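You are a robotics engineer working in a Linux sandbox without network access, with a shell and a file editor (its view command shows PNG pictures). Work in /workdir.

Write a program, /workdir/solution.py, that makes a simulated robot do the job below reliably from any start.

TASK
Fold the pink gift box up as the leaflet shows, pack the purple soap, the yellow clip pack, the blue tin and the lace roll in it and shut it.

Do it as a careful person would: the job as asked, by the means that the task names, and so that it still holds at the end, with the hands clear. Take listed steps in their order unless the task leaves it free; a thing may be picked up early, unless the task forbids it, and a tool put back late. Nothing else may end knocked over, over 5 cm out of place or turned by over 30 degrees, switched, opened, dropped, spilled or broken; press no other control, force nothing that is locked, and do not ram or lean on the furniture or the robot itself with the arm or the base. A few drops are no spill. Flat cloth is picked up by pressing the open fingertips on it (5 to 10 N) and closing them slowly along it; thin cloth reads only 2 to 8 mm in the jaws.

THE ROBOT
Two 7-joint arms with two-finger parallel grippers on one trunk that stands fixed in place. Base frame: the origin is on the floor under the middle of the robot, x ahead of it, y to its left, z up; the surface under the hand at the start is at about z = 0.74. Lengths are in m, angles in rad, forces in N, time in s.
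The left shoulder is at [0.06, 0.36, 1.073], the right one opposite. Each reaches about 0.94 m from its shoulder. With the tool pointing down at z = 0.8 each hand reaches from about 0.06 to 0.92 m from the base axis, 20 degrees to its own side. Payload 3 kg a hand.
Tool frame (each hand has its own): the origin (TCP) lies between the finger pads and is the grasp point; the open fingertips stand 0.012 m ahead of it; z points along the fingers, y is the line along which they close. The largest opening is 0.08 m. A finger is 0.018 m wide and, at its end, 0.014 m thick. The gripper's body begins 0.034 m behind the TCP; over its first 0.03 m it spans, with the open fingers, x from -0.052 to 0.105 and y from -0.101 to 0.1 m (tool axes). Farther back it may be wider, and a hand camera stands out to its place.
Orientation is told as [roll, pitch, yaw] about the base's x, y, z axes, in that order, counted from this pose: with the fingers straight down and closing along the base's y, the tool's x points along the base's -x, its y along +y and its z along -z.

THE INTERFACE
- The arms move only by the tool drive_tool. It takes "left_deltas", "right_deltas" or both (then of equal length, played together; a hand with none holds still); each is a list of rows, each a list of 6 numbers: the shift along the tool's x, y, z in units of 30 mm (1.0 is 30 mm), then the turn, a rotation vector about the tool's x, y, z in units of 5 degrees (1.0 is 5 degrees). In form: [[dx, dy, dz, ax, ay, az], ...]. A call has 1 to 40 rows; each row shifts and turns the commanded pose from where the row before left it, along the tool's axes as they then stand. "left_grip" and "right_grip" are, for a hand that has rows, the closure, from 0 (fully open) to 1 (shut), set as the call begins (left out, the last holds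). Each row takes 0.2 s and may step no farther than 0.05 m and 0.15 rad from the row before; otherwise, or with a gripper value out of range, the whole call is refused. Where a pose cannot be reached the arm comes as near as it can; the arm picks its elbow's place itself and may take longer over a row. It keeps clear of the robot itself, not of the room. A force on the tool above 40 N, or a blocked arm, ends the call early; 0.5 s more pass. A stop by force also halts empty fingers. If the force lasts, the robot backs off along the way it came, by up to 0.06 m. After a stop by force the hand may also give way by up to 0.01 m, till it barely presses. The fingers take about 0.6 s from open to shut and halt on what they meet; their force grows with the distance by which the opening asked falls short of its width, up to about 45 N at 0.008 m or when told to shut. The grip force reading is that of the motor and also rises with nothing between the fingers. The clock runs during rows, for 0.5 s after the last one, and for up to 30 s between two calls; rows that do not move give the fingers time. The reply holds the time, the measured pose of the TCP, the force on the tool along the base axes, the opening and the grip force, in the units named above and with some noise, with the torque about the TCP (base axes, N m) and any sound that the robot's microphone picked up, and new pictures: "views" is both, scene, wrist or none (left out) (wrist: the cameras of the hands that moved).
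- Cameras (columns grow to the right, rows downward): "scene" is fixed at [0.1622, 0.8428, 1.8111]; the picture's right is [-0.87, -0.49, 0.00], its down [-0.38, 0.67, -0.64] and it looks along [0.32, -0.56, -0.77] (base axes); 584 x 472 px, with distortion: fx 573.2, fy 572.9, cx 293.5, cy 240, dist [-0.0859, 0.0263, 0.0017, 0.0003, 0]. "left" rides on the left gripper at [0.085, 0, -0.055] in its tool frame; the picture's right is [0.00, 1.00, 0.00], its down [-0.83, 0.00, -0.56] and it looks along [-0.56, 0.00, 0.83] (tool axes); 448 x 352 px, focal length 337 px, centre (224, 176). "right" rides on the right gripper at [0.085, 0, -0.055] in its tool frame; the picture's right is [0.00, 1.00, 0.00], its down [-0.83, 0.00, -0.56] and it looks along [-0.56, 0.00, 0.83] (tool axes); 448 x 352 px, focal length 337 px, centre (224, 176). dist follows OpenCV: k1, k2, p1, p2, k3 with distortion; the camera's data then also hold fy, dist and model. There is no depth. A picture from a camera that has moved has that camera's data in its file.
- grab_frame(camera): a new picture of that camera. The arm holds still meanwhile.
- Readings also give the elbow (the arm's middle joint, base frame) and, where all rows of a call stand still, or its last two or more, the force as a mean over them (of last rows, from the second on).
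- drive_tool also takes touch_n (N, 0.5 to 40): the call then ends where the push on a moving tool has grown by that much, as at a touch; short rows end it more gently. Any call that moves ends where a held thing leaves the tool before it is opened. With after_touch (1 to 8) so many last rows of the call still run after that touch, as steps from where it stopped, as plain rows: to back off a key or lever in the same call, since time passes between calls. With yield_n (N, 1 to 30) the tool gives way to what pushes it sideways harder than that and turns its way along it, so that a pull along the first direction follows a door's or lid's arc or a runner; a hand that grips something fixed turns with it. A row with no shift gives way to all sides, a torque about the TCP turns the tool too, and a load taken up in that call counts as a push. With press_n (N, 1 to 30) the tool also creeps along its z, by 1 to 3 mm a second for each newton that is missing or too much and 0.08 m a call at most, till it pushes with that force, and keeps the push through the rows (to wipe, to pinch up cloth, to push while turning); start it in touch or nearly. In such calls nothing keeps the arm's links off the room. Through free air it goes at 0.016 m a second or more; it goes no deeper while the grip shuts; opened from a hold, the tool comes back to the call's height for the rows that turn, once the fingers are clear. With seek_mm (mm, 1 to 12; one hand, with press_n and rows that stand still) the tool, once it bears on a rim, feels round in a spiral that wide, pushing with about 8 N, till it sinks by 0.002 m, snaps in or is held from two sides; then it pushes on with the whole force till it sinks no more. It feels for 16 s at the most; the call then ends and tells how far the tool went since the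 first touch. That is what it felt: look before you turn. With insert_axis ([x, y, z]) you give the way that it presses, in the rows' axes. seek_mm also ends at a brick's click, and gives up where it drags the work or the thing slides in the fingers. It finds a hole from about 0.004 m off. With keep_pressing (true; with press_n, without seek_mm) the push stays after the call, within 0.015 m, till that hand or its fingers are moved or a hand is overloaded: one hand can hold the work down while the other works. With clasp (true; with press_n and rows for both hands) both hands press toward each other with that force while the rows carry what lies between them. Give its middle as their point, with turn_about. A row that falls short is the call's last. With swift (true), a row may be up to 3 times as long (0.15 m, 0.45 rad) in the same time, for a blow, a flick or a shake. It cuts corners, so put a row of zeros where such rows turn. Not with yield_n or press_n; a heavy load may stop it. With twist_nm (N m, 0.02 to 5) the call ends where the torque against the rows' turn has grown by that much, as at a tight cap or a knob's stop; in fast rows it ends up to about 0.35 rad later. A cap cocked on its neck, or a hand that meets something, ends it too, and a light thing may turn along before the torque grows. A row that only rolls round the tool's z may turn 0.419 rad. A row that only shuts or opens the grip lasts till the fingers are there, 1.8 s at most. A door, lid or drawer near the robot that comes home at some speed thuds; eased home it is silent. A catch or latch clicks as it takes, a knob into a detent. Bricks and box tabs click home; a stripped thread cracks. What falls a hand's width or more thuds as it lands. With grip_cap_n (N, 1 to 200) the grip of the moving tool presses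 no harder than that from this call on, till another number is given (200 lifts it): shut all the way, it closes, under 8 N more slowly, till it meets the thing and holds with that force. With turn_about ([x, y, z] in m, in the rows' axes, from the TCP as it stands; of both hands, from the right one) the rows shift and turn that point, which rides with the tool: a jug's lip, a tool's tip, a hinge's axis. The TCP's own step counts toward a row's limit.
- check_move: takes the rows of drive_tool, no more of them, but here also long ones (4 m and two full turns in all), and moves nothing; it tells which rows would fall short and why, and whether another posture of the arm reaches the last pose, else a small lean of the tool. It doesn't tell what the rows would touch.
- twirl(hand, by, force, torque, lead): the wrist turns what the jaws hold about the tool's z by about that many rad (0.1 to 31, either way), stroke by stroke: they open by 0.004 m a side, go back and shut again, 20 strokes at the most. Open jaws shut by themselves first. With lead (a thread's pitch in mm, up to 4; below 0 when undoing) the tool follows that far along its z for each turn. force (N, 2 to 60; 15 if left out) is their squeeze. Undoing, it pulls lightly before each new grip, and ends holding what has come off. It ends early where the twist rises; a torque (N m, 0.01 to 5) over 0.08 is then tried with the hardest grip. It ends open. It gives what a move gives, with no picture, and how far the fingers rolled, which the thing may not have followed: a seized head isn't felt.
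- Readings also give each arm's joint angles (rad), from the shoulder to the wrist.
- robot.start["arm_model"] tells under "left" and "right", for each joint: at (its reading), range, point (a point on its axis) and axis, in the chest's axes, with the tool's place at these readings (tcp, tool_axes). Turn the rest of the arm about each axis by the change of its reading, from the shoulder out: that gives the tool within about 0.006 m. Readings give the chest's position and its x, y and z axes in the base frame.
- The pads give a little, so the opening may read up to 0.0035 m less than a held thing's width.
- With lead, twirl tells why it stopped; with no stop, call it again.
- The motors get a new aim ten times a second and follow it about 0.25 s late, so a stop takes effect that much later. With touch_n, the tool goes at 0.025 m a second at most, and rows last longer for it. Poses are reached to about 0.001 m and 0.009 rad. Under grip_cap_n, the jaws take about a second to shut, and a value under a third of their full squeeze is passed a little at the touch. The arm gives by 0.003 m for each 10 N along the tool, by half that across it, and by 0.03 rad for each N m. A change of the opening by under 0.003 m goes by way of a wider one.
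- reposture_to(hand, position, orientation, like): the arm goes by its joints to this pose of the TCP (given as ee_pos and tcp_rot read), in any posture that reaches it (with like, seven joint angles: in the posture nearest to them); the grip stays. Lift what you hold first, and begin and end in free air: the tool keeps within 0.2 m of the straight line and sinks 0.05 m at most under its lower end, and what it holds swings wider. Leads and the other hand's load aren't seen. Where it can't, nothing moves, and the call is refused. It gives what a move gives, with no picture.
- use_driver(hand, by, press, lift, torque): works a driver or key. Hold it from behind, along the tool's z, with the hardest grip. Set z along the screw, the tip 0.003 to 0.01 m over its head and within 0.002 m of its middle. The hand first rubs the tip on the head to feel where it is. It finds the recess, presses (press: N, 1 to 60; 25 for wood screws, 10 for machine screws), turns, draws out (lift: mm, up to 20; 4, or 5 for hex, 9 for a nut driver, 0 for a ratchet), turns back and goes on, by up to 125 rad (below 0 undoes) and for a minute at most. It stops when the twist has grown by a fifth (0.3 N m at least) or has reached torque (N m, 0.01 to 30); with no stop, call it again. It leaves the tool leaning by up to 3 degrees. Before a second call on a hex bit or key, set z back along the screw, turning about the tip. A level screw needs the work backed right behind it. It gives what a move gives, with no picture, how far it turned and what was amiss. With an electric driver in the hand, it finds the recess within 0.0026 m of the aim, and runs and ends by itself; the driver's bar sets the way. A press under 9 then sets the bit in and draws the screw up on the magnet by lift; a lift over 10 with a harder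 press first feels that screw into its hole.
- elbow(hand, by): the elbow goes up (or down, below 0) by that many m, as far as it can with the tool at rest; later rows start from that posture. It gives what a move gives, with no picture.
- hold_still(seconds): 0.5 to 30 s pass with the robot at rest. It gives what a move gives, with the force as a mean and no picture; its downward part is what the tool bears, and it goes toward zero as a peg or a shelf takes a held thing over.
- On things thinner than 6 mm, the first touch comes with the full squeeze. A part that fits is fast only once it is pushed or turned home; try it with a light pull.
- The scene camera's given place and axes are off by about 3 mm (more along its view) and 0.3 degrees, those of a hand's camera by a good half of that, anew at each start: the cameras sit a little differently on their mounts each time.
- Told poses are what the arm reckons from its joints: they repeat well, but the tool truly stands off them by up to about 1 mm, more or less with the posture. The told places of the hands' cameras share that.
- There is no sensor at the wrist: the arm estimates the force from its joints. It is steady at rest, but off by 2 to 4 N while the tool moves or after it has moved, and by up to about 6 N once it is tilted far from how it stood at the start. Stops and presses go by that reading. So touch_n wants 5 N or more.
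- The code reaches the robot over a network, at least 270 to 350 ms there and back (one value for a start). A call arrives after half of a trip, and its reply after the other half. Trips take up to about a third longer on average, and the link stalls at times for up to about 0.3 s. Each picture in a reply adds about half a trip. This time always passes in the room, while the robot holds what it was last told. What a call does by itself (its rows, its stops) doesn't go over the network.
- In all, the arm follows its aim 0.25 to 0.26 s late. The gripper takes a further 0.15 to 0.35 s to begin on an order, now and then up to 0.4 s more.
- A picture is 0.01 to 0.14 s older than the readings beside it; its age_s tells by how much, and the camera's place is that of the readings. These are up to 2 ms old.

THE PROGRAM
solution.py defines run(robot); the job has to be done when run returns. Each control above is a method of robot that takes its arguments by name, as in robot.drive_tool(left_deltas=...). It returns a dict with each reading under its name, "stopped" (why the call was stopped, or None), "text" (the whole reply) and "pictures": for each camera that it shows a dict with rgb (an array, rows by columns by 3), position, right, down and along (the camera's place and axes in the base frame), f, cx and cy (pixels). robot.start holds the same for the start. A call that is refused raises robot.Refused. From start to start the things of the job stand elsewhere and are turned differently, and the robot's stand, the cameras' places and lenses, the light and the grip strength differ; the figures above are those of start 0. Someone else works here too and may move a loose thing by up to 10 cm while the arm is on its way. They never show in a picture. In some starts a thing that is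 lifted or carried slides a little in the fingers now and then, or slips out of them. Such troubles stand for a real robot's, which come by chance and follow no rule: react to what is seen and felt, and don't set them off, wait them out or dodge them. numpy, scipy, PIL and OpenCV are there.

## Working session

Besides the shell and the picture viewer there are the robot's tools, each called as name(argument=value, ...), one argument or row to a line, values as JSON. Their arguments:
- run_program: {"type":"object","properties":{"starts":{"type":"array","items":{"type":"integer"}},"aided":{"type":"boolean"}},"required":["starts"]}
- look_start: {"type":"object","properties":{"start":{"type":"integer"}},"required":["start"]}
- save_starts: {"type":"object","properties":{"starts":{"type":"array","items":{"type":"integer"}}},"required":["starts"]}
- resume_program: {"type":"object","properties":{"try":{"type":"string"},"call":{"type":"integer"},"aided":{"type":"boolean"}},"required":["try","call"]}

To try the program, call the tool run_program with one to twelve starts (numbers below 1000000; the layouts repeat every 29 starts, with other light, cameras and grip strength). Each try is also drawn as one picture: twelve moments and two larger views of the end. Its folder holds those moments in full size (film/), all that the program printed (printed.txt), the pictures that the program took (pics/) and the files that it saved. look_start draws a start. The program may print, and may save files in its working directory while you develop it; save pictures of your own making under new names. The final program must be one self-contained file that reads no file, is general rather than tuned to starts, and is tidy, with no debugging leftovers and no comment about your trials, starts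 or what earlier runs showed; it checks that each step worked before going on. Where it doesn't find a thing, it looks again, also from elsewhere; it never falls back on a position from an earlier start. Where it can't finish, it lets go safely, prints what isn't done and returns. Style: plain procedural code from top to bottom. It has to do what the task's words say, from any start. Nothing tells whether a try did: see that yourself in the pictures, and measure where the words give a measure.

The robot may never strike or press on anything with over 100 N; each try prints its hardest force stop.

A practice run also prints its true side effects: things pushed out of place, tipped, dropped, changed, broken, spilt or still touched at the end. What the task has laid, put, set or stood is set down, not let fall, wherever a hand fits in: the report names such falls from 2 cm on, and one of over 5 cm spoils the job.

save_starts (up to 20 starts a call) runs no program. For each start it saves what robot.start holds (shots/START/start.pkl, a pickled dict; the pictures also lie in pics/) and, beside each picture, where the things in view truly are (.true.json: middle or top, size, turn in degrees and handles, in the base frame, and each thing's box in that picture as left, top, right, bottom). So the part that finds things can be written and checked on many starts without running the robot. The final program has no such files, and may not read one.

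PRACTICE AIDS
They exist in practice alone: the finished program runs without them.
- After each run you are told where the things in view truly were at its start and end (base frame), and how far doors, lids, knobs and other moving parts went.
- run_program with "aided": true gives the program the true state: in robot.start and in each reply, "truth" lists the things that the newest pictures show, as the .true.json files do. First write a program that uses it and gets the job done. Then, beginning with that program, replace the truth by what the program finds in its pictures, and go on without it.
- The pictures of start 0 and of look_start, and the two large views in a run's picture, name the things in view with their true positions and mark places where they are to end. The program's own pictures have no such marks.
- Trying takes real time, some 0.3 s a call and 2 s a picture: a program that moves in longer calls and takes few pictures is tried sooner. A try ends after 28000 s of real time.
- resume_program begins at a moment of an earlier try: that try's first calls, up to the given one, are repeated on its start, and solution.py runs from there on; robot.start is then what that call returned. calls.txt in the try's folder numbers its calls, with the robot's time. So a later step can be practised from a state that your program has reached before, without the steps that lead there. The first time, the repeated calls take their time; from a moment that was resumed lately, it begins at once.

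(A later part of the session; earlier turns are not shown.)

```bash
cd /workdir && cat src/p2.py
```

```text
# ---------------------------------------------------------------- the card

CARD = 3.0
NAME_OF = {1: "right", -1: "left"}


def rectangle(u0, u1, v0, v1):
    return [(u0, v0), (u1, v0), (u1, v1), (u0, v1)]


def describe_panels():
    """For each panel: its parent, a point of its crease, the way it runs from there, its outline."""
    panels = {
        "base": (None, None, None, rectangle(-91.5, 91.5, -66.6, 66.6)),
        "front wall": ("base", (0, -66.7), (0, -1), rectangle(-93, 93, -115.7, -66.7)),
        "wall top": ("front wall", (0, -115.7), (0, -1), rectangle(-89, 89, -122.2, -115.7)),
        "inner wall": ("wall top", (0, -122.2), (0, -1), [
            (86.5, -169), (89, -122.2), (-89, -122.2), (-86.5, -169), (-67, -169), (-67, -172),
            (-33, -172), (-33, -169), (33, -169), (33, -172), (67, -172), (67, -169)]),
        "back wall": ("base", (0, 66.6), (0, 1), rectangle(-91.5, 91.5, 66.6, 115.5)),
        "lid": ("back wall", (0, 115.5), (0, 1), rectangle(-88.2, 88.2, 115.5, 238.4)),
        "flap": ("lid", (0, 238.4), (0, 1), [(-82, 238.4), (82, 238.4), (71, 280), (-71, 280)]),
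    }
    for s, name in NAME_OF.items():
        def placed(outline):
            return [(s * u, v) for u, v in outline[::s]]
        side = name + " side"
        panels[side] = ("base", (s * 91.5, 0), (s, 0), placed(rectangle(91.5, 141, -64, 64)))
        panels[name + " front ear"] = (side, (0, -63), (0, -1), placed(
            [(95, -123), (128, -123), (139, -102), (139, -63), (95, -63)]))
        panels[name + " back ear"] = (side, (0, 63), (0, 1), placed(
            [(95, 63), (139, 63), (139, 100), (128, 120), (95, 120)]))
        panels[name + " wing"] = ("lid", (s * 87.5, 0), (s, 0), placed(
            [(87.5, 120.3), (101.5, 127.5), (114.4, 141), (128.2, 167), (128.2, 217), (87.5, 232.3)]))
    return panels


PANELS = describe_panels()


def panel_frames(place, angles):
    """Where each panel is, in the base frame."""
    frames = {}
    for name, (parent, crease, way, _) in PANELS.items():
        if parent is None:
            frames[name] = on_table(place)
        else:
            axis = np.array([way[1], -way[0], 0.0])
            frames[name] = frames[parent] @ turned_about((*crease, CARD / 2), axis * angles[name])
    return frames


def outline(name, z, spacing=None):
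    """A panel's corners at that height, or points along its edges with their outward normals."""
    corners = np.array([(u, v, z) for u, v in PANELS[name][3]], float)
    if spacing is None:
        return corners
    points, normals = [], []
    for a, b in zip(corners, np.roll(corners, -1, 0)):
        length = np.linalg.norm(b - a)
        count = max(1, int(length / spacing))
        points += [a + (b - a) * (k + 0.5) / count for k in range(count)]
        normals += [np.cross(b - a, (0, 0, 1)) / length] * count
    return np.array(points), np.array(normals)


EDGE_POINTS = {(name, z): outline(name, z, 4.0) for name in PANELS for z in (0.0, CARD)}


# ---------------------------------------------------------------- pictures

HAND_BLOCKS = [((-22, 22), (-103, 103), (-110, -32)), ((-54, 107), (-22, 22), (-97, -43)),
               ((-75, 75), (-90, 90), (-330, -105))]
LOAD_BLOCK = ((-38, 38), (-38, 38), (-2, 23))


def block_corners(block):
    return np.array([(x, y, z) for x in block[0] for y in block[1] for z in block[2]], float)


def camera(view, mount=None):
    mount = state.mount[view.hand] if mount is None else mount
    return view.told @ frame(mount[:3], mount[3:])


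def pixels(view, points, eye=None):
    eye = camera(view) if eye is None else eye
    seen = (points - eye[:3, 3]) @ eye[:3, :3]
    return view.focal * seen[..., :2] / np.maximum(seen[..., 2:], 5) + view.centre


def on_plane(view, spots, z):
    """Where the rays through these pixels meet the level plane z over the table."""
    eye = camera(view)
    rays = np.insert((spots - view.centre) / view.focal, 2, 1, axis=-1) @ eye[:3, :3].T
    return eye[:3, 3] + rays * (TABLE_Z + z - eye[2, 3]) / np.minimum(rays[..., 2:], -0.01)


def fill(image, spots, value):
    cv2.fillPoly(image, [np.round(np.clip(spots, -4000, 4000) * 16).astype(np.int32)], value, shift=4)


def sample(image, spots):
    """The image's values at these pixels, 0 outside it."""
    return cv2.remap(image, spots.astype(np.float32), None, cv2.INTER_LINEAR, borderValue=0)


def make_view(hand, picture):
    """A hand camera's picture with its geometry, its colours and the part the hands leave free."""
    told = frame(np.array(picture["position"]) * 1000)
    told[:3, :3] = np.column_stack([picture["right"], picture["down"], picture["along"]])
    view = SimpleNamespace(hand=hand, told=told, focal=picture["f"],
                           centre=np.array([picture["cx"], picture["cy"]]) - 0.5)
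    rgb = cv2.GaussianBlur(picture["rgb"].astype(np.float32), (0, 0), 0.6)
    if hand not in state.white:
        state.white[hand] = table_colour(rgb)
    view.rgb = rgb / state.white[hand]
    red, green, blue = np.moveaxis(view.rgb, 2, 0)
    view.tint = red + 0.7 * blue - 1.7 * green
    view.pink = np.clip(((view.tint - 3) / (green + 10) - 0.08) / 0.2, 0, 1) * (blue < 1.1 * red + 2)
    view.free = np.ones(red.shape, np.uint8)
    for owner in HANDS:
        gap = opening(owner) / 2
        blocks = [((-12, 10), (s * (gap - 3), s * (gap + 27)), (-45, 13)) for s in (-1, 1)]
        blocks += [LOAD_BLOCK] * state.pinching[owner]
        for block in blocks + (HAND_BLOCKS if owner != hand else []):
            corners = apply(tool_pose(owner), block_corners(block))
            if ((corners - told[:3, 3]) @ told[:3, 2]).min() > 5:
                fill(view.free, cv2.convexHull(pixels(view, corners).astype(np.float32))[:, 0], 0)
    grid = np.stack(np.meshgrid(np.arange(red.shape[1]), np.arange(red.shape[0])), -1)
    view.rays = np.insert((grid - view.centre) / view.focal, 2, 1, axis=-1).astype(np.float32)
    view.ground = on_plane(view, grid, 0)
    return view


def table_colour(rgb):
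    """The commonest hue among a picture's bright pixels, as factors on red, green and blue."""
    bright = rgb[rgb[..., 1] > 0.6 * np.percentile(rgb[..., 1], 90)] + 1
    hues = np.log(bright / bright[:, 1:2])
    counts, reds, blues = np.histogram2d(hues[:, 0], hues[:, 2], 50, [(-0.3, 0.3)] * 2)
    i, j = np.unravel_index(cv2.GaussianBlur(counts, (0, 0), 1.5).argmax(), counts.shape)
    near = np.abs(hues - (reds[i], 0, blues[j])).max(1) < 0.06
    return np.exp(np.median(hues[near], 0)).astype(np.float32)


def new_views():
    return [make_view(hand, picture) for hand, picture in state.reply["pictures"].items() if hand in HANDS]


MAP_CORNER, MAP_CELL = (100, -560), 4.0


def plan_grid(cell):
    """Points that cover the table, rows along x and columns along y."""
    xs, ys = np.arange(MAP_CORNER[0], 1000, cell), np.arange(MAP_CORNER[1], 800, cell)
    return np.stack(np.meshgrid(xs, ys, indexing="ij"), -1)


def from_above(view, image, grid, z=0.0):
    points = np.concatenate([grid, np.full(grid.shape[:2] + (1,), TABLE_Z + z)], -1)
    return sample(image.astype(np.float32), pixels(view, points))


def plain_background(view):
    """The pixels behind which there is only the table, so that pink there is the box."""
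    x, y = view.ground[..., 0], view.ground[..., 1]
    return (x > state.edge + 3) & (x < state.edge + TABLE_DEPTH + 10) & (y > -340) & (y < 750)


# ---------------------------------------------------------------- finding the box

BACKGROUND, CUT_EDGE = -1, -2


def draw(view, place, angles):
    """For each pixel the number of the panel whose pink face shows there, and each panel's face."""
    into_camera = np.linalg.inv(camera(view))
    labels = np.full(view.free.shape, BACKGROUND, np.int16)
    nearness = np.zeros(view.free.shape, np.float32)
    shown = {}
    for number, (name, pose) in enumerate(panel_frames(place, angles).items()):
        low, high = (apply(into_camera @ pose, outline(name, z)) for z in (0.0, CARD))
        shown[name] = CARD if (high[0] - low[0]) @ high[0] < 0 else 0.0
        faces = [(number, high), (number, low[::-1])]
        faces += [(CUT_EDGE, np.array([low[k - 1], low[k], high[k], high[k - 1]])) for k in range(len(low))]
        for label, corners in faces:
            (ax, ay, az), (bx, by, bz) = corners[1] - corners[0], corners[2] - corners[1]
            normal = np.array([ay * bz - az * by, az * bx - ax * bz, ax * by - ay * bx])
            if normal @ corners[0] > -1e-6 or corners[:, 2].max() < 5:
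                continue
            spots = view.focal * corners[:, :2] / np.maximum(corners[:, 2:], 5) + view.centre
            left, top = np.maximum(spots.min(0), 0).astype(int)
            right, bottom = np.maximum(spots.max(0) + 2, 0).astype(int)
            window = np.s_[top:bottom, left:right]
            inside = np.zeros(labels[window].shape, np.uint8)
            if inside.size:
                fill(inside, spots - (left, top), 1)
                near = view.rays[window] @ (normal / (normal @ corners[0])).astype(np.float32)
                near *= 1.002 if label >= 0 else 1.0
                front = (inside > 0) & (near > nearness[window])
                nearness[window][front] = near[front]
                labels[window][front] = label
    return labels, shown


def known_pixels(view, labels):
    """The pixels whose colour the drawing can tell."""
    known = (view.free > 0) & (plain_background(view) | (labels != BACKGROUND))
    if state.packing:
        corners = apply(box_frame(), block_corners(((-88, 88), (-58, 66), (3, 30))))
        inside = np.zeros(labels.shape, np.uint8)
        fill(inside, cv2.convexHull(pixels(view, corners).astype(np.float32))[:, 0], 1)
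        known &= (inside == 0) | (labels < 0) | (view.pink > 0.5)
    return known


def agreement(views, place, angles):
    """Pink pixels that the box so drawn explains, less those it wrongly claims."""
    total = 0.0
    for view in views:
        labels = draw(view, place, angles)[0]
        gain = np.where(plain_background(view), 2 * view.pink - 1, view.pink - 1) * view.free
        total += gain[labels >= 0].sum()
    return total


def mismatch(views):
    """The share of the box's picture that disagrees with its drawing, thin slivers aside."""
    wrong = area = 0
    for view in views:
        labels = draw(view, state.place, state.angles)[0]
        known = known_pixels(view, labels)
        differs = (known & (np.abs((labels >= 0) - view.pink) > 0.7)).astype(np.uint8)
        wrong += cv2.morphologyEx(differs, cv2.MORPH_OPEN, np.ones((5, 5), np.uint8)).sum()
        area += (known & (labels >= 0)).sum()
    return wrong / (area + 3000)


def edge_matches(view, reach):
    """For points on the panels' outlines, the nearby pixel where the pink ends."""
    labels, shown = draw(view, state.place, state.angles)
    known = known_pixels(view, labels)
    bare = (known & (labels < 0)).astype(np.float32)
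    offsets = np.arange(-reach - 2, reach + 2.1, 0.5)
    matches = []
    for number, (name, pose) in enumerate(panel_frames(state.place, state.angles).items()):
        points, outward = EDGE_POINTS[name, shown[name]]
        spots = pixels(view, apply(pose, points))
        along = pixels(view, apply(pose, points + np.cross(outward, (0, 0, 1)))) - spots
        across = pixels(view, apply(pose, points + outward)) - spots
        normals = along[:, ::-1] * (1, -1) / (np.linalg.norm(along, axis=1, keepdims=True) + 1e-9)
        normals *= np.sign((normals * across).sum(1))[:, None]
        line = spots[:, None] + offsets[:, None] * normals[:, None]
        face = (known & (labels == number)).astype(np.float32)
        good = sample(face, (spots - 2 * normals)[:, None])[:, 0] > 0.7
        good &= sample(bare, (spots + 1.5 * normals)[:, None])[:, 0] > 0.5
        good &= sample(view.free.astype(np.float32), line).min(1) > 0.9
        tint, pink = sample(view.tint, line), sample(view.pink, line)
        fall = (tint[:, 2:-6] - tint[:, 6:-2]) / (np.abs(tint[:, :-8]) + 3) * (pink[:, :-8] > 0.5)
        best = (fall * (1 - 0.3 * np.abs(offsets[4:-4]) / reach))[:, 1:-1].argmax(1) + 1
        before, peak, after = (fall[np.arange(len(best)), best + k] for k in (-1, 0, 1))
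        fine = np.clip((before - after) / np.minimum(before - 2 * peak + after, -1e-3) / 2, -1, 1)
        found = spots + (offsets[4:-4][best] + fine / 2)[:, None] * normals
        good &= peak > 0.25
        if good.any():
            matches.append((name, points[good], normals[good], found[good]))
    return matches


def fit(views, loose=(), calibrate=False, reaches=(10, 6, 4, 3), give=20.0):
    """Refine the box's place, the angles named and, if asked, the cameras' mounts."""
    def unpack(values):
        angles = dict(state.angles, **dict(zip(loose, values[3:])))
        mounts = dict(zip(HANDS, values[-12:].reshape(2, 6))) if calibrate else state.mount
        return values[:3], angles, mounts

    def errors(values):
        place, angles, mounts = unpack(values)
        frames = panel_frames(place, angles)
        parts = [np.zeros(0)]
        for view, found in zip(views, matches):
            eye = camera(view, mounts[view.hand])
            parts += [((pixels(view, apply(frames[name], points), eye) - spots) * normals).sum(1)
                      for name, points, normals, spots in found]
        return np.concatenate(parts)

    values = np.array([*state.place, *(state.angles[name] for name in loose)], float)
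    prior, doubt = values.copy(), [give, give, give / 2] + [3] * len(loose)
    if calibrate:
        values = np.concatenate([values] + [state.mount[hand] for hand in HANDS])
        prior = np.append(prior, np.zeros(12))
        doubt += [0.4, 0.4, 0.4, 0.04, 0.04, 0.04] * 2
    stiffness = 1 / np.array(doubt) ** 2
    for reach in reaches:
        matches = [edge_matches(view, reach) for view in views]
        now = errors(values)
        slopes = np.column_stack([(errors(values + 0.05 * one) - now) / 0.05 for one in np.eye(len(values))])
        change = np.zeros(len(values))
        for scale in (reach, reach / 2, reach / 4, reach / 4):
            weights = 1 / (1 + ((now + slopes @ change) / scale) ** 2) ** 2
            change = np.linalg.solve(slopes.T * weights @ slopes + np.diag(stiffness),
                                     stiffness * (prior - values) - slopes.T * weights @ now)
        values = values + change
        state.place, state.angles, state.mount = unpack(values)


def search(views, yaws, half=95):
    """Put the box where its shadow from each camera best covers the pink, among these yaws."""
    grid = plan_grid(MAP_CELL)
    gains = [from_above(view, np.where(plain_background(view), 2 * view.pink - 1, view.pink - 1) * view.free, grid)
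             for view in views]
    best = -np.inf
    for yaw in yaws:
        frames = panel_frames((*state.place[:2], yaw), state.angles)
        score = 0
        for view, gain in zip(views, gains):
            eye, shadow = camera(view)[:3, 3], np.zeros((2 * half + 1,) * 2, np.float32)
            for name, pose in frames.items():
                rays = apply(pose, outline(name, CARD / 2)) - eye
                ground = eye + rays * (TABLE_Z - eye[2]) / np.minimum(rays[:, 2:], -20)
                fill(shadow, (ground[:, 1::-1] - state.place[1::-1]) / MAP_CELL + half, 1)
            score = score + cv2.filter2D(gain, -1, shadow, borderType=cv2.BORDER_CONSTANT)
        if score.max() > best:
            best, place = score.max(), (*grid[np.unravel_index(score.argmax(), score.shape)], yaw)
    state.place = np.array(place, float)


def scan(views, choices):
    """Take the set of angles, among these and the present ones, that agrees best with the pictures."""
    options = [state.angles] + [dict(state.angles, **choice) for choice in choices]
    state.angles = max(options, key=lambda angles: agreement(views, state.place, angles))


def find_table_edge(views):
    """The x at which the dark floor gives way to the table."""
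    grid = plan_grid(2.0)
    rise, count = 0, 0
    for view in views:
        light = from_above(view, np.log(view.rgb[..., 1] + 15), grid)
        free = from_above(view, view.free, grid) > 0.9
        both = free[6:] & free[:-6]
        rise = rise + (np.clip(light[6:] - light[:-6], -0.6, 0.6) * both).sum(1)
        count = count + both.sum(1)
    rise = cv2.GaussianBlur(rise / (count + 60), (0, 0), 2.0).ravel()
    return grid[3 + rise[:230].argmax(), 0, 0]


# ---------------------------------------------------------------- finding the goods

def good_kind(size, across, drop, slot, zone):
    """Its size, the size that the jaws span, where it is set down, where it is pushed and the room it may take."""
    return SimpleNamespace(size=size, round=size[0] == size[1], across=across, drop=drop, slot=slot, zone=zone)


GOODS = {"yellow clip pack": good_kind((40, 70, 17), 40, (33, 6), (59, 6), ((31, -46), (85, 62))),
         "lace roll": good_kind((48, 48, 18), 48, (-32, 27), (-56, 32), ((-85, 1), (-24, 64))),
         "blue tin": good_kind((48, 48, 18), 48, (-32, -22), (-56, -17), ((-85, -47), (-24, 64))),
         "purple soap": good_kind((44, 66, 18), 66, (4, 8), (4, 8), ((-85, -46), (85, 62)))}
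BOARD_TOP = 8.0
CORE_RADIUS = 5.5


def circle(radius, z, count=24):
    angles = np.arange(count) * 360 / count
    return np.column_stack([radius * cos(angles), radius * sin(angles), np.full(count, z)])


def good_rim(name, z, inset=0):
    width, length, _ = GOODS[name].size
    if GOODS[name].round:
        return circle(width / 2 - inset, z)
    return block_corners(((inset - width / 2, width / 2 - inset), (inset - length / 2, length / 2 - inset), (z,)))


def hues(view):
    red, green, blue = np.moveaxis(view.rgb, 2, 0) + 4
    return np.log(red / green), np.log(blue / green)


def colour_masks(view):
    """Which pixels show each good's colour and the board's; the lace roll is known by its tan core."""
    a, b = hues(view)
    return {"purple soap": (a > 0.05) & (b > 0.3) & (b > a + 0.08),
            "yellow clip pack": (b < -0.55) & (b < -4 * a) & (a > 0),
            "blue tin": (a < -0.2) & (b > 0.25),
            "lace roll": (a - b > 0.14) & (b < -0.06),
            "board": (a - b > 0.2) & (b < -0.08)}


def share(view, mask, points):
    """The share of these points that the mask covers in the picture."""
    return sample(mask.astype(np.float32), pixels(view, points)[None]).mean()


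def in_box(spot):
    """A spot of the table in the box frame, and whether it is between the walls."""
    u, v, _ = apply(np.linalg.inv(box_frame()), (*spot[:2], TABLE_Z))
    return np.array([u, v]), abs(u) < 90 and abs(v) < 64


def fit_good(name, view, hull, level):
    """The place (x, y, yaw) of a good whose top, and maybe its sides, span this hull, and the misfit."""
    height = level + GOODS[name].size[2]
    if name == "lace roll":
        top = solid = circle(CORE_RADIUS, height)
    else:
        top = good_rim(name, height - 0.5, 0.8)
        solid = np.vstack([top, good_rim(name, level + 1, 0.8)])
    ways = circle(1, 0)[:, :2].T
    seen = (hull @ ways).max(0) + 0.5

    def errors(place):
        least, most = ((pixels(view, apply(on_table(place), points)) @ ways).max(0) for points in (top, solid))
        return seen - np.clip(seen, least, most)

    spot = on_plane(view, (hull.min(0) + hull.max(0)) / 2, height)
    best = min((least_squares(errors, (*spot[:2], yaw), loss="soft_l1", max_nfev=15) for yaw in (1, 61, 121)),
               key=lambda result: result.cost)
    return best.x, np.sqrt((best.fun ** 2).mean()) * np.linalg.norm(spot - camera(view)[:3, 3]) / view.focal


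def sight(name, view):
    """Where a good lies flat in this picture: its place and the height of what it lies on, or None."""
    masks, (a, b) = colour_masks(view), hues(view)
    height = GOODS[name].size[2]
    mask = cv2.morphologyEx((masks[name] & (view.rgb.max(2) > 20)).astype(np.uint8), cv2.MORPH_OPEN, np.ones((2, 2)))
    count, parts = cv2.connectedComponents(cv2.dilate(mask, np.ones((5, 5) if name == "lace roll" else (11, 11))))
    clear = cv2.erode(view.free, np.ones((3, 3)), borderValue=0) > 0
    found = []
    for number in range(1, count):
        blob = (parts == number) & (mask > 0)
        if blob.sum() < 30 or not clear[blob].all():
            continue
        hull = cv2.convexHull(np.argwhere(blob)[:, ::-1].astype(np.float32))[:, 0] - 0.5
        spot = on_plane(view, (hull.min(0) + hull.max(0)) / 2, height + 4)
        if not state.edge < spot[0] < state.edge + TABLE_DEPTH + 10:
            continue
        if name == "lace roll" and share(view, np.hypot(a, b) < 0.12, spot + circle(15, 0)) < 0.85:
            continue
        on_board = share(view, masks["board"], spot + circle(38, -height)) > 0.25
        level = CARD if in_box(spot)[1] else BOARD_TOP * on_board
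        place, misfit = fit_good(name, view, hull, level)
        if misfit < 2.0:
            found.append((misfit, SimpleNamespace(place=place, level=level)))
    return min(found, key=lambda one: one[0])[1] if found else None


def map_obstacles(views):
    """Note how far each spot of the table is from the board and the goods; False if none is seen."""
    grid = plan_grid(MAP_CELL)
    taken = np.zeros(grid.shape[:2], np.uint8)
    for view in views:
        masks = [mask for name, mask in colour_masks(view).items() if name != "lace roll"]
        coloured = np.any(masks, 0) & (view.rgb.max(2) > 45) & (view.free > 0)
        taken |= from_above(view, coloured, grid, 10) > 0.5
    taken &= (grid[..., 0] > state.edge) & (grid[..., 0] < state.edge + TABLE_DEPTH + 10)
    taken = cv2.morphologyEx(taken, cv2.MORPH_OPEN, np.ones((3, 3), np.uint8))
    parts = cv2.findContours(taken, cv2.RETR_EXTERNAL, cv2.CHAIN_APPROX_SIMPLE)[0]
    for part in parts:
        cv2.fillConvexPoly(taken, cv2.convexHull(part), 1)
    if taken.sum() * MAP_CELL ** 2 < 20000:
        return False
    state.board = grid[taken > 0].mean(0)
    state.room = MAP_CELL * (cv2.distanceTransform(1 - taken, cv2.DIST_L2, 5)
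                             - cv2.distanceTransform(taken, cv2.DIST_L2, 5))
    return True
```

```bash
cd /workdir && cat src/p5.py src/p9.py
```

```text
# ---------------------------------------------------------------- packing

GRIP_HEIGHT = 8.0       # of the fingertips over what a good lies on
SQUEEZE = 15
TOUCH = 9


def other(hand):
    return HANDS[1 - HANDS.index(hand)]


def lifted(pose, by):
    return frame((0, 0, by)) @ pose


def placed_rim(name, lying):
    return apply(on_table(lying.place), good_rim(name, lying.level + GOODS[name].size[2]))


def clash(poses, width, but, loaded=False):
    """How far the box and the goods, all but one, would come within 5 mm of a hand at these poses."""
    points = [apply(pose, EDGE_POINTS[name, CARD][0]) for name, pose in panel_frames(state.place, state.angles).items()
              if name != "base"]
    for name, lying in state.lying.items():
        rim = placed_rim(name, lying)
        points += [np.linspace(rim, corner, 9).reshape(-1, 3) for corner in rim[::len(rim) // 4]] * (name != but)
    points = np.vstack(points)
    fingers = [((-9, 9), sorted((s * width / 2, s * (width / 2 + thick))), z)
               for s in (-1, 1) for thick, z in ((14, (-5, 12)), (24, (-34, -8)))]
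    low, high = np.moveaxis(np.array(HAND_BLOCKS + fingers + [LOAD_BLOCK] * loaded), 2, 0)
    seen = [apply(np.linalg.inv(pose), points)[:, None] for pose in poses]
    return max(0, 5 + max(np.minimum(one - low, high - one).min(2).max() for one in seen))


def inspect(spot, turn=0):
    """Look straight down on a spot; the goods that lie there are noted and their names returned."""
    hand = "right" if spot[1] < 120 else "left"
    x, y = np.clip(spot[0], 330, state.edge + TABLE_DEPTH - 60), spot[1]
    views = photograph({hand: tip(x, y, TABLE_Z + 215, SIDE_OF[hand] * (turn - 90), 25),
                        other(hand): parked(other(hand), spot)})
    if in_box(spot)[1] and not locate(views):
        look()
    found = {name: sight(name, view) for name in GOODS for view in views if view.hand == hand}
    found = {name: lying for name, lying in found.items() if lying}
    state.lying.update(found)
    state.expected.update({name: lying.place[:2] for name, lying in found.items()})
    return found


def find(name):
    """Look for a good where it ought to be, then round that spot, then all over the table."""
    spot = state.expected.get(name, state.board)
    near = [spot + 110 * np.array([cos(a), sin(a)]) for a in range(0, 360, 90)]
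    far = [(state.edge + x, y) for y in range(-420, 481, 180) for x in (130, 370)]
    state.lying.pop(name, None)
    for where, turn in [(spot, 0), (spot, 50), (spot, -50)] + [(one, 0) for one in near + [state.place] + far]:
        try:
            if name in inspect(where, turn):
                return state.lying[name]
        except Trouble as trouble:
            print(f"looking for the {name}: {trouble}")
    raise Unfinished(f"the {name} was not found lying flat")


def grip_yaws(name):
    """The tool's yaws, from the way of a good's width, at which the jaws span it as they should."""
    return (90, 270) if GOODS[name].across == GOODS[name].size[0] else (0, 180)


def grips_on(name, lying):
    yaws = range(0, 360, 30) if GOODS[name].round else grip_yaws(name)
    return [on_table(lying.place) @ tip(0, 0, lying.level + GRIP_HEIGHT, yaw) for yaw in yaws]


def drop_pose(name, yaw):
    return tip(*GOODS[name].drop, CARD + GRIP_HEIGHT - 0.5, yaw)


def packing_ways():
    """The right hand's poses in the box, for choosing where the box is to stand."""
    return [[go({"right": lifted(drop_pose(name, 90 if GOODS[name].across < 60 else yaw), z)})
             for name in GOODS for z in (120, 0)] for yaw in (0, 180)]


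def best_grip(name, lying, width):
    """The hand, its pose on the good and its yaw in the box that will give the least trouble."""
    def trouble(hand, pose):
        return hand_trouble(hand, np.array([[pose, lifted(pose, 110)]]))[0]

    grips = [(grip, 5 * clash([grip], width, name)) for grip in grips_on(name, lying)]
    options = []
    for hand in HANDS:
        for yaw in grip_yaws(name):
            drop = box_frame() @ drop_pose(name, yaw)
            cost = trouble(hand, drop) + 20 * (yaw == 270)
            options += [(cost + tight + trouble(hand, grip) + 0.03 * abs(heading(hand, grip) - heading(hand, drop)),
                         hand, grip, yaw) for grip, tight in grips]
    return min(options, key=lambda option: option[0])[1:]


def holds(hand, name):
    return abs(opening(hand) - GOODS[name].across + 1) < 4


def lower(hand, pose):
    """Go down to a pose, or to a touch on the way; the result is how far short the hand has stopped."""
    try:
        drive({hand: pose}, step=5, rest=1, touch_n=TOUCH)
    except Trouble:
        pass
    return state.aim[hand][2, 3] - pose[2, 3]


def carry(hand, name, end, **options):
    """Take a held good to a pose: up, across as low as is clear, and down."""
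    start = state.aim[hand]
    for height in (80, 110, 150, SAFE_Z):
        way = [lifted(pose, max(0, TABLE_Z + height - fingertip(pose)[2])) for pose in (start, end)]
        if clash(poses_between(hand, *way, 12), GOODS[name].across, name, loaded=True) == 0:
            break
    drive({hand: way + [end], other(hand): []}, step=25, **options)
    if not holds(hand, name):
        raise Trouble("it has slipped")


def release(hand, name):
    set_openings({hand: GOODS[name].across + 6}, rest=4)
    state.expected[name] = state.aim[hand][:2, 3]
    state.lying.pop(name, None)
    drive({hand: lifted(state.aim[hand], 60)}, step=12)


def pick_up(name, lying):
    """Grip a good after a last look at it from close by; the result is the hand and its yaw in the box."""
    width = min(80, GOODS[name].across + (8 if lying.level == CARD else 18))
    hand, grip, yaw = best_grip(name, lying, width)
    zero_drift()
    travel({hand: lifted(grip, 105), other(hand): parked(other(hand), lying.place)},
           rest=2, pictures=True, openings={hand: width})
    closer = next(sight(name, view) for view in new_views() if view.hand == hand)
    if closer is None or np.linalg.norm(closer.place[:2] - lying.place[:2]) > 12:
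        if lying.level != CARD:
            raise Trouble("it is not where it was")
        closer = lying
    if GOODS[name].round:
        closer.place[2] = lying.place[2]
    grip = min(grips_on(name, closer), key=lambda pose: np.abs(pose - grip)[:3, :3].sum())
    drive({hand: [lifted(grip, 60), lifted(grip, 50 if lying.level == CARD else 22)]}, step=20)
    if lower(hand, grip) > 2:
        raise Trouble("a finger came down on something")
    set_openings({hand: 0}, rest=7, grip_cap_n=SQUEEZE)
    if not holds(hand, name):
        raise Trouble("the jaws did not close on it squarely")
    return hand, yaw


def put_in(name, lying):
    """Move a good into the box. If it can't be set down there, it goes back to where it was."""
    hand, yaw = pick_up(name, lying)
    taken_from = state.aim[hand]
    try:
        for _ in range(3):
            place = state.place
            carry(hand, name, lifted(box_frame() @ drop_pose(name, yaw), 120), rest=2, pictures=True)
            if not locate(new_views()):
                raise Trouble("the box is not where it was")
            if np.linalg.norm(state.place[:2] - place[:2]) < 15:
                break
        drop = box_frame() @ drop_pose(name, yaw)
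        drive({hand: [lifted(drop, 100), lifted(drop, 58)]}, step=20)
        if lower(hand, drop) > 7 or not holds(hand, name):
            raise Trouble("it did not go in")
        release(hand, name)
    except Trouble:
        state.expected[name] = state.aim[hand][:2, 3]
        wait(1)
        if state.pinching[hand] and opening(hand) > 10:
            carry(hand, name, lifted(taken_from, 30))
            lower(hand, taken_from)
            release(hand, name)
        look()
        raise


def shove(name, spot):
    """Push a good that lies at this spot of the box toward its side, which makes room for the next."""
    slot = np.array(GOODS[name].slot)
    behind = np.array([-np.sign(slot[0]) * (GOODS[name].size[0] + NEARLY_SHUT + 28) / 2, 0])

    def moves(hand):
        def finger(at, gap, z=CARD + GRIP_HEIGHT):
            return {hand: tip(*(at + behind * (1 + gap / abs(behind[0]))), z, 90)}
        return [go(finger(spot, 7, 130), openings={hand: NEARLY_SHUT}), go(finger(spot, 7, 32), step=20),
                go(finger(spot, 7), step=5, touch_n=TOUCH), go(finger(spot, 0), step=3), go(finger(slot, 0), step=3, rest=1),
                go(finger(slot, 6), step=3), go(finger(slot, 6, 80), step=20)]

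    perform(ranked([moves(hand) for hand in HANDS], state.place)[0][1])


def stowed(name, lying):
    """Whether a good lies on the box's floor, clear of where the lid's wings and flap will come."""
    rim = apply(np.linalg.inv(box_frame()), placed_rim(name, lying))[:, :2]
    low, high = GOODS[name].zone
    return (rim >= low).all() and (rim <= high).all()


def pack(name):
    for _ in range(2 * TRIES):
        lying = find(name)
        if stowed(name, lying):
            return
        spot, inside = in_box(lying.place)
        to_go = np.array(GOODS[name].slot) - spot
        askew = 0 if GOODS[name].round else abs(wrap(2 * (lying.place[2] - state.place[2]))) / 2
        try:
            if inside and askew < 25 and 0 < to_go[0] * np.sign(GOODS[name].slot[0]) < 45 and abs(to_go[1]) < 14:
                shove(name, spot)
            else:
                put_in(name, lying)
        except Trouble as trouble:
            print(f"{name}: {trouble}")
            let_go()
    if not in_box(find(name).place)[1]:
        raise Unfinished(f"the {name} could not be packed")


def pack_goods():
    state.packing, state.margin = True, 54
    choose_way([packing_ways(), shutting_ways()])
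    for name in GOODS:
        pack(name)
    seen = inspect(state.place)
    for name in GOODS:
        if name not in seen or not in_box(seen[name].place)[1]:
            pack(name)


# ---------------------------------------------------------------- shutting the lid

HANDOVER = 51           # the lid's angle at which the hands change over to the wings


def straddle(s, lid, out, up=0):
    """Open jaws astride the lid's edge and its wing, with the lid at this angle on the upright back wall."""
    swing = turned_about((0, 66.6, 1.5), (90, 0, 0)) @ turned_about((0, 115.5, 1.5), (lid, 0, 0))
    return mirrored(swing @ frame((89 + out, 220, 21.85 - up), (0, 140, 0)) @ tip(0, 0, 0, 270, -10, at=(9, -17)), s)


def lid_finger(s, v, z):
    return tip(s * 35, v + 9, z, 270)


def on_lid(s, lid, off=0):
    arm = np.interp(lid, (0, 90), (112, 100))
    return lid_finger(s, 66.6 - arm * sin(lid) + 1.5 * cos(lid) + off, 50.5 + arm * cos(lid) + 1.5 * sin(lid) + off)


def swing_lid(worker, holder, s):
    """Hold the front wall down and push the lid up and over till its wings are just above the sides."""
    def press(z):
        return tip(0, -64, z, 90, -40, at=(9, 0))

    back, lid = state.angles["back wall"], state.angles["back wall"] + state.angles["lid"]
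    v = 66.6 + 49 * cos(back) + 125.5 * cos(lid) + 20
    first = int(np.clip(np.degrees(np.arctan2(49 * sin(back) + 124 * sin(lid), v - 86.6)), 25, 88))
    rising = [lid_finger(s, 66.6 + 174.5 * cos(a) + 1.5 * sin(a), 1.5 + 173 * sin(a) - np.interp(a, (30, 43, 90), (22, 29, 10)))
              for a in range(first, 89, 3)]
    return [go({holder: press(90), worker: lid_finger(s, v, 200)}, openings={holder: 50, worker: NEARLY_SHUT}),
            go({holder: press(58)}, step=12), go({holder: press(48)}, step=2, rest=1),
            go({worker: lid_finger(s, v, fingertip(rising[0])[2])}, step=20),
            go({worker: rising + [on_lid(s, a) for a in range(3, HANDOVER + 1, 3)]}, hold=8),
            go({holder: press(60)}, step=3),
            go({holder: mirrored(tip(-60, -120, 110, 90, -20), s)}),
            go({holder: mirrored(tip(-200, -80, 150, 90), s)}, openings={holder: 34})]


def tuck_wings(worker, holder, s):
    """Take the lid over by its wings, one hand after the other, squeeze them in and lower it.

    The wings are squeezed till one of them lies on its finger's pad, which centres the loose box.
    """
    def approach(side):
        return [straddle(side, HANDOVER, out, up) for out, up in ((60, 30), (25, 8), (25, 0))]

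    def both(*stages):
        """Each stage: the lid's angle, how far the jaws are out and up, and how far the box is drawn forward."""
        return {hand: [frame((0, -drawn, 0)) @ straddle(side, angle, out, up) for angle, out, up, drawn in stages]
                for hand, side in ((worker, s), (holder, -s))}

    squeeze = [(47, 18, 0, 3), (44, 13, 0, 4), (41, 9, 0, 5), (37, 2, 0, 6), (37, -6, 0, 7), (37, -14, 0, 9), (38, -14, 0, 16)]
    sink = [(a, np.interp(a, (53, 68), (-14, 8)), 0, 16 + (min(a, 62) - 38) / 2) for a in range(41, 72, 3)]
    return [go({holder: approach(-s)}, step=15),
            go({worker: on_lid(s, HANDOVER, 25)}, step=6),
            go({worker: [mirrored(tip(200, 60, 200, 180), s), mirrored(tip(220, 0, 180, 90), s)]}, openings={worker: 34}),
            go({worker: approach(s)}, step=15),
            go(both(*squeeze, *sink), step=9, hold=5),
            go(both((71, 14, 12, 28)), step=4), go(both((71, 40, 50, 28)), step=12)]


def shutting_ways():
    return [swing_lid(*hands, s) + tuck_wings(*hands, s) for hands, s in ((HANDS[::-1], 1), (HANDS, -1))]


def press_lid(hand):
    def finger(z):
        return {hand: tip(0, -25, z, 90)}

    return [go(finger(150), openings={hand: NEARLY_SHUT}), go(finger(115), step=15), go(finger(50), step=3, hold=8),
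            go(finger(62), step=3), go(finger(100), step=15)]


def wings_inside():
    return state.angles["back wall"] > 78 and state.angles["lid"] > 50


def shut_box():
    """Tuck the wings in and press the lid home, till it is seen to stay down with no hand on it."""
    def shape(back, lid):
        return {"back wall": back, "lid": lid, **{name + " wing": 88 if lid > 45 else 55 for name in NAME_OF.values()}}

    state.margin = 0
    shapes = [shape(back, lid) for back in (35, 50, 65, 80, 90) for lid in range(0, 91, 10)]
    for _ in range(TRIES + 1):
        try:
            if wings_inside():
                perform(choose_way([[press_lid(hand) for hand in HANDS]], carrying=False))
                state.angles.update(shape(89, 92))
                wait(5)
            else:
                perform(choose_way([shutting_ways()]))
                state.angles.update(shape(89, 66))
                state.place = state.place + (*box_frame()[:2, 1] * -35, 0)
        except Trouble as trouble:
            print(f"lid: {trouble}")
            let_go()
        look(shapes)
        if state.angles["back wall"] > 84 and state.angles["back wall"] + state.angles["lid"] > 177:
            return
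    raise Unfinished("the lid would not stay shut")


def begin(robot):
    state.robot, state.reply = robot, robot.start
    state.aim = {hand: tool_pose(hand) for hand in HANDS}
    state.mount = {hand: np.zeros(6) for hand in HANDS}
    state.pinching = {hand: False for hand in HANDS}
    state.place = np.array([520.0, 170.0, 0.0])
    state.angles = {name: 0.0 for name in PANELS}
    state.white, state.lying, state.expected = {}, {}, {}
    state.creased, state.clicks, state.packing, state.margin = [], 0, False, 14


def run(robot):
    begin(robot)
    try:
        survey()
        fold_box()
        pack_goods()
        shut_box()
    except (Trouble, Unfinished) as trouble:
        print("Not done:", trouble)
        let_go()
```

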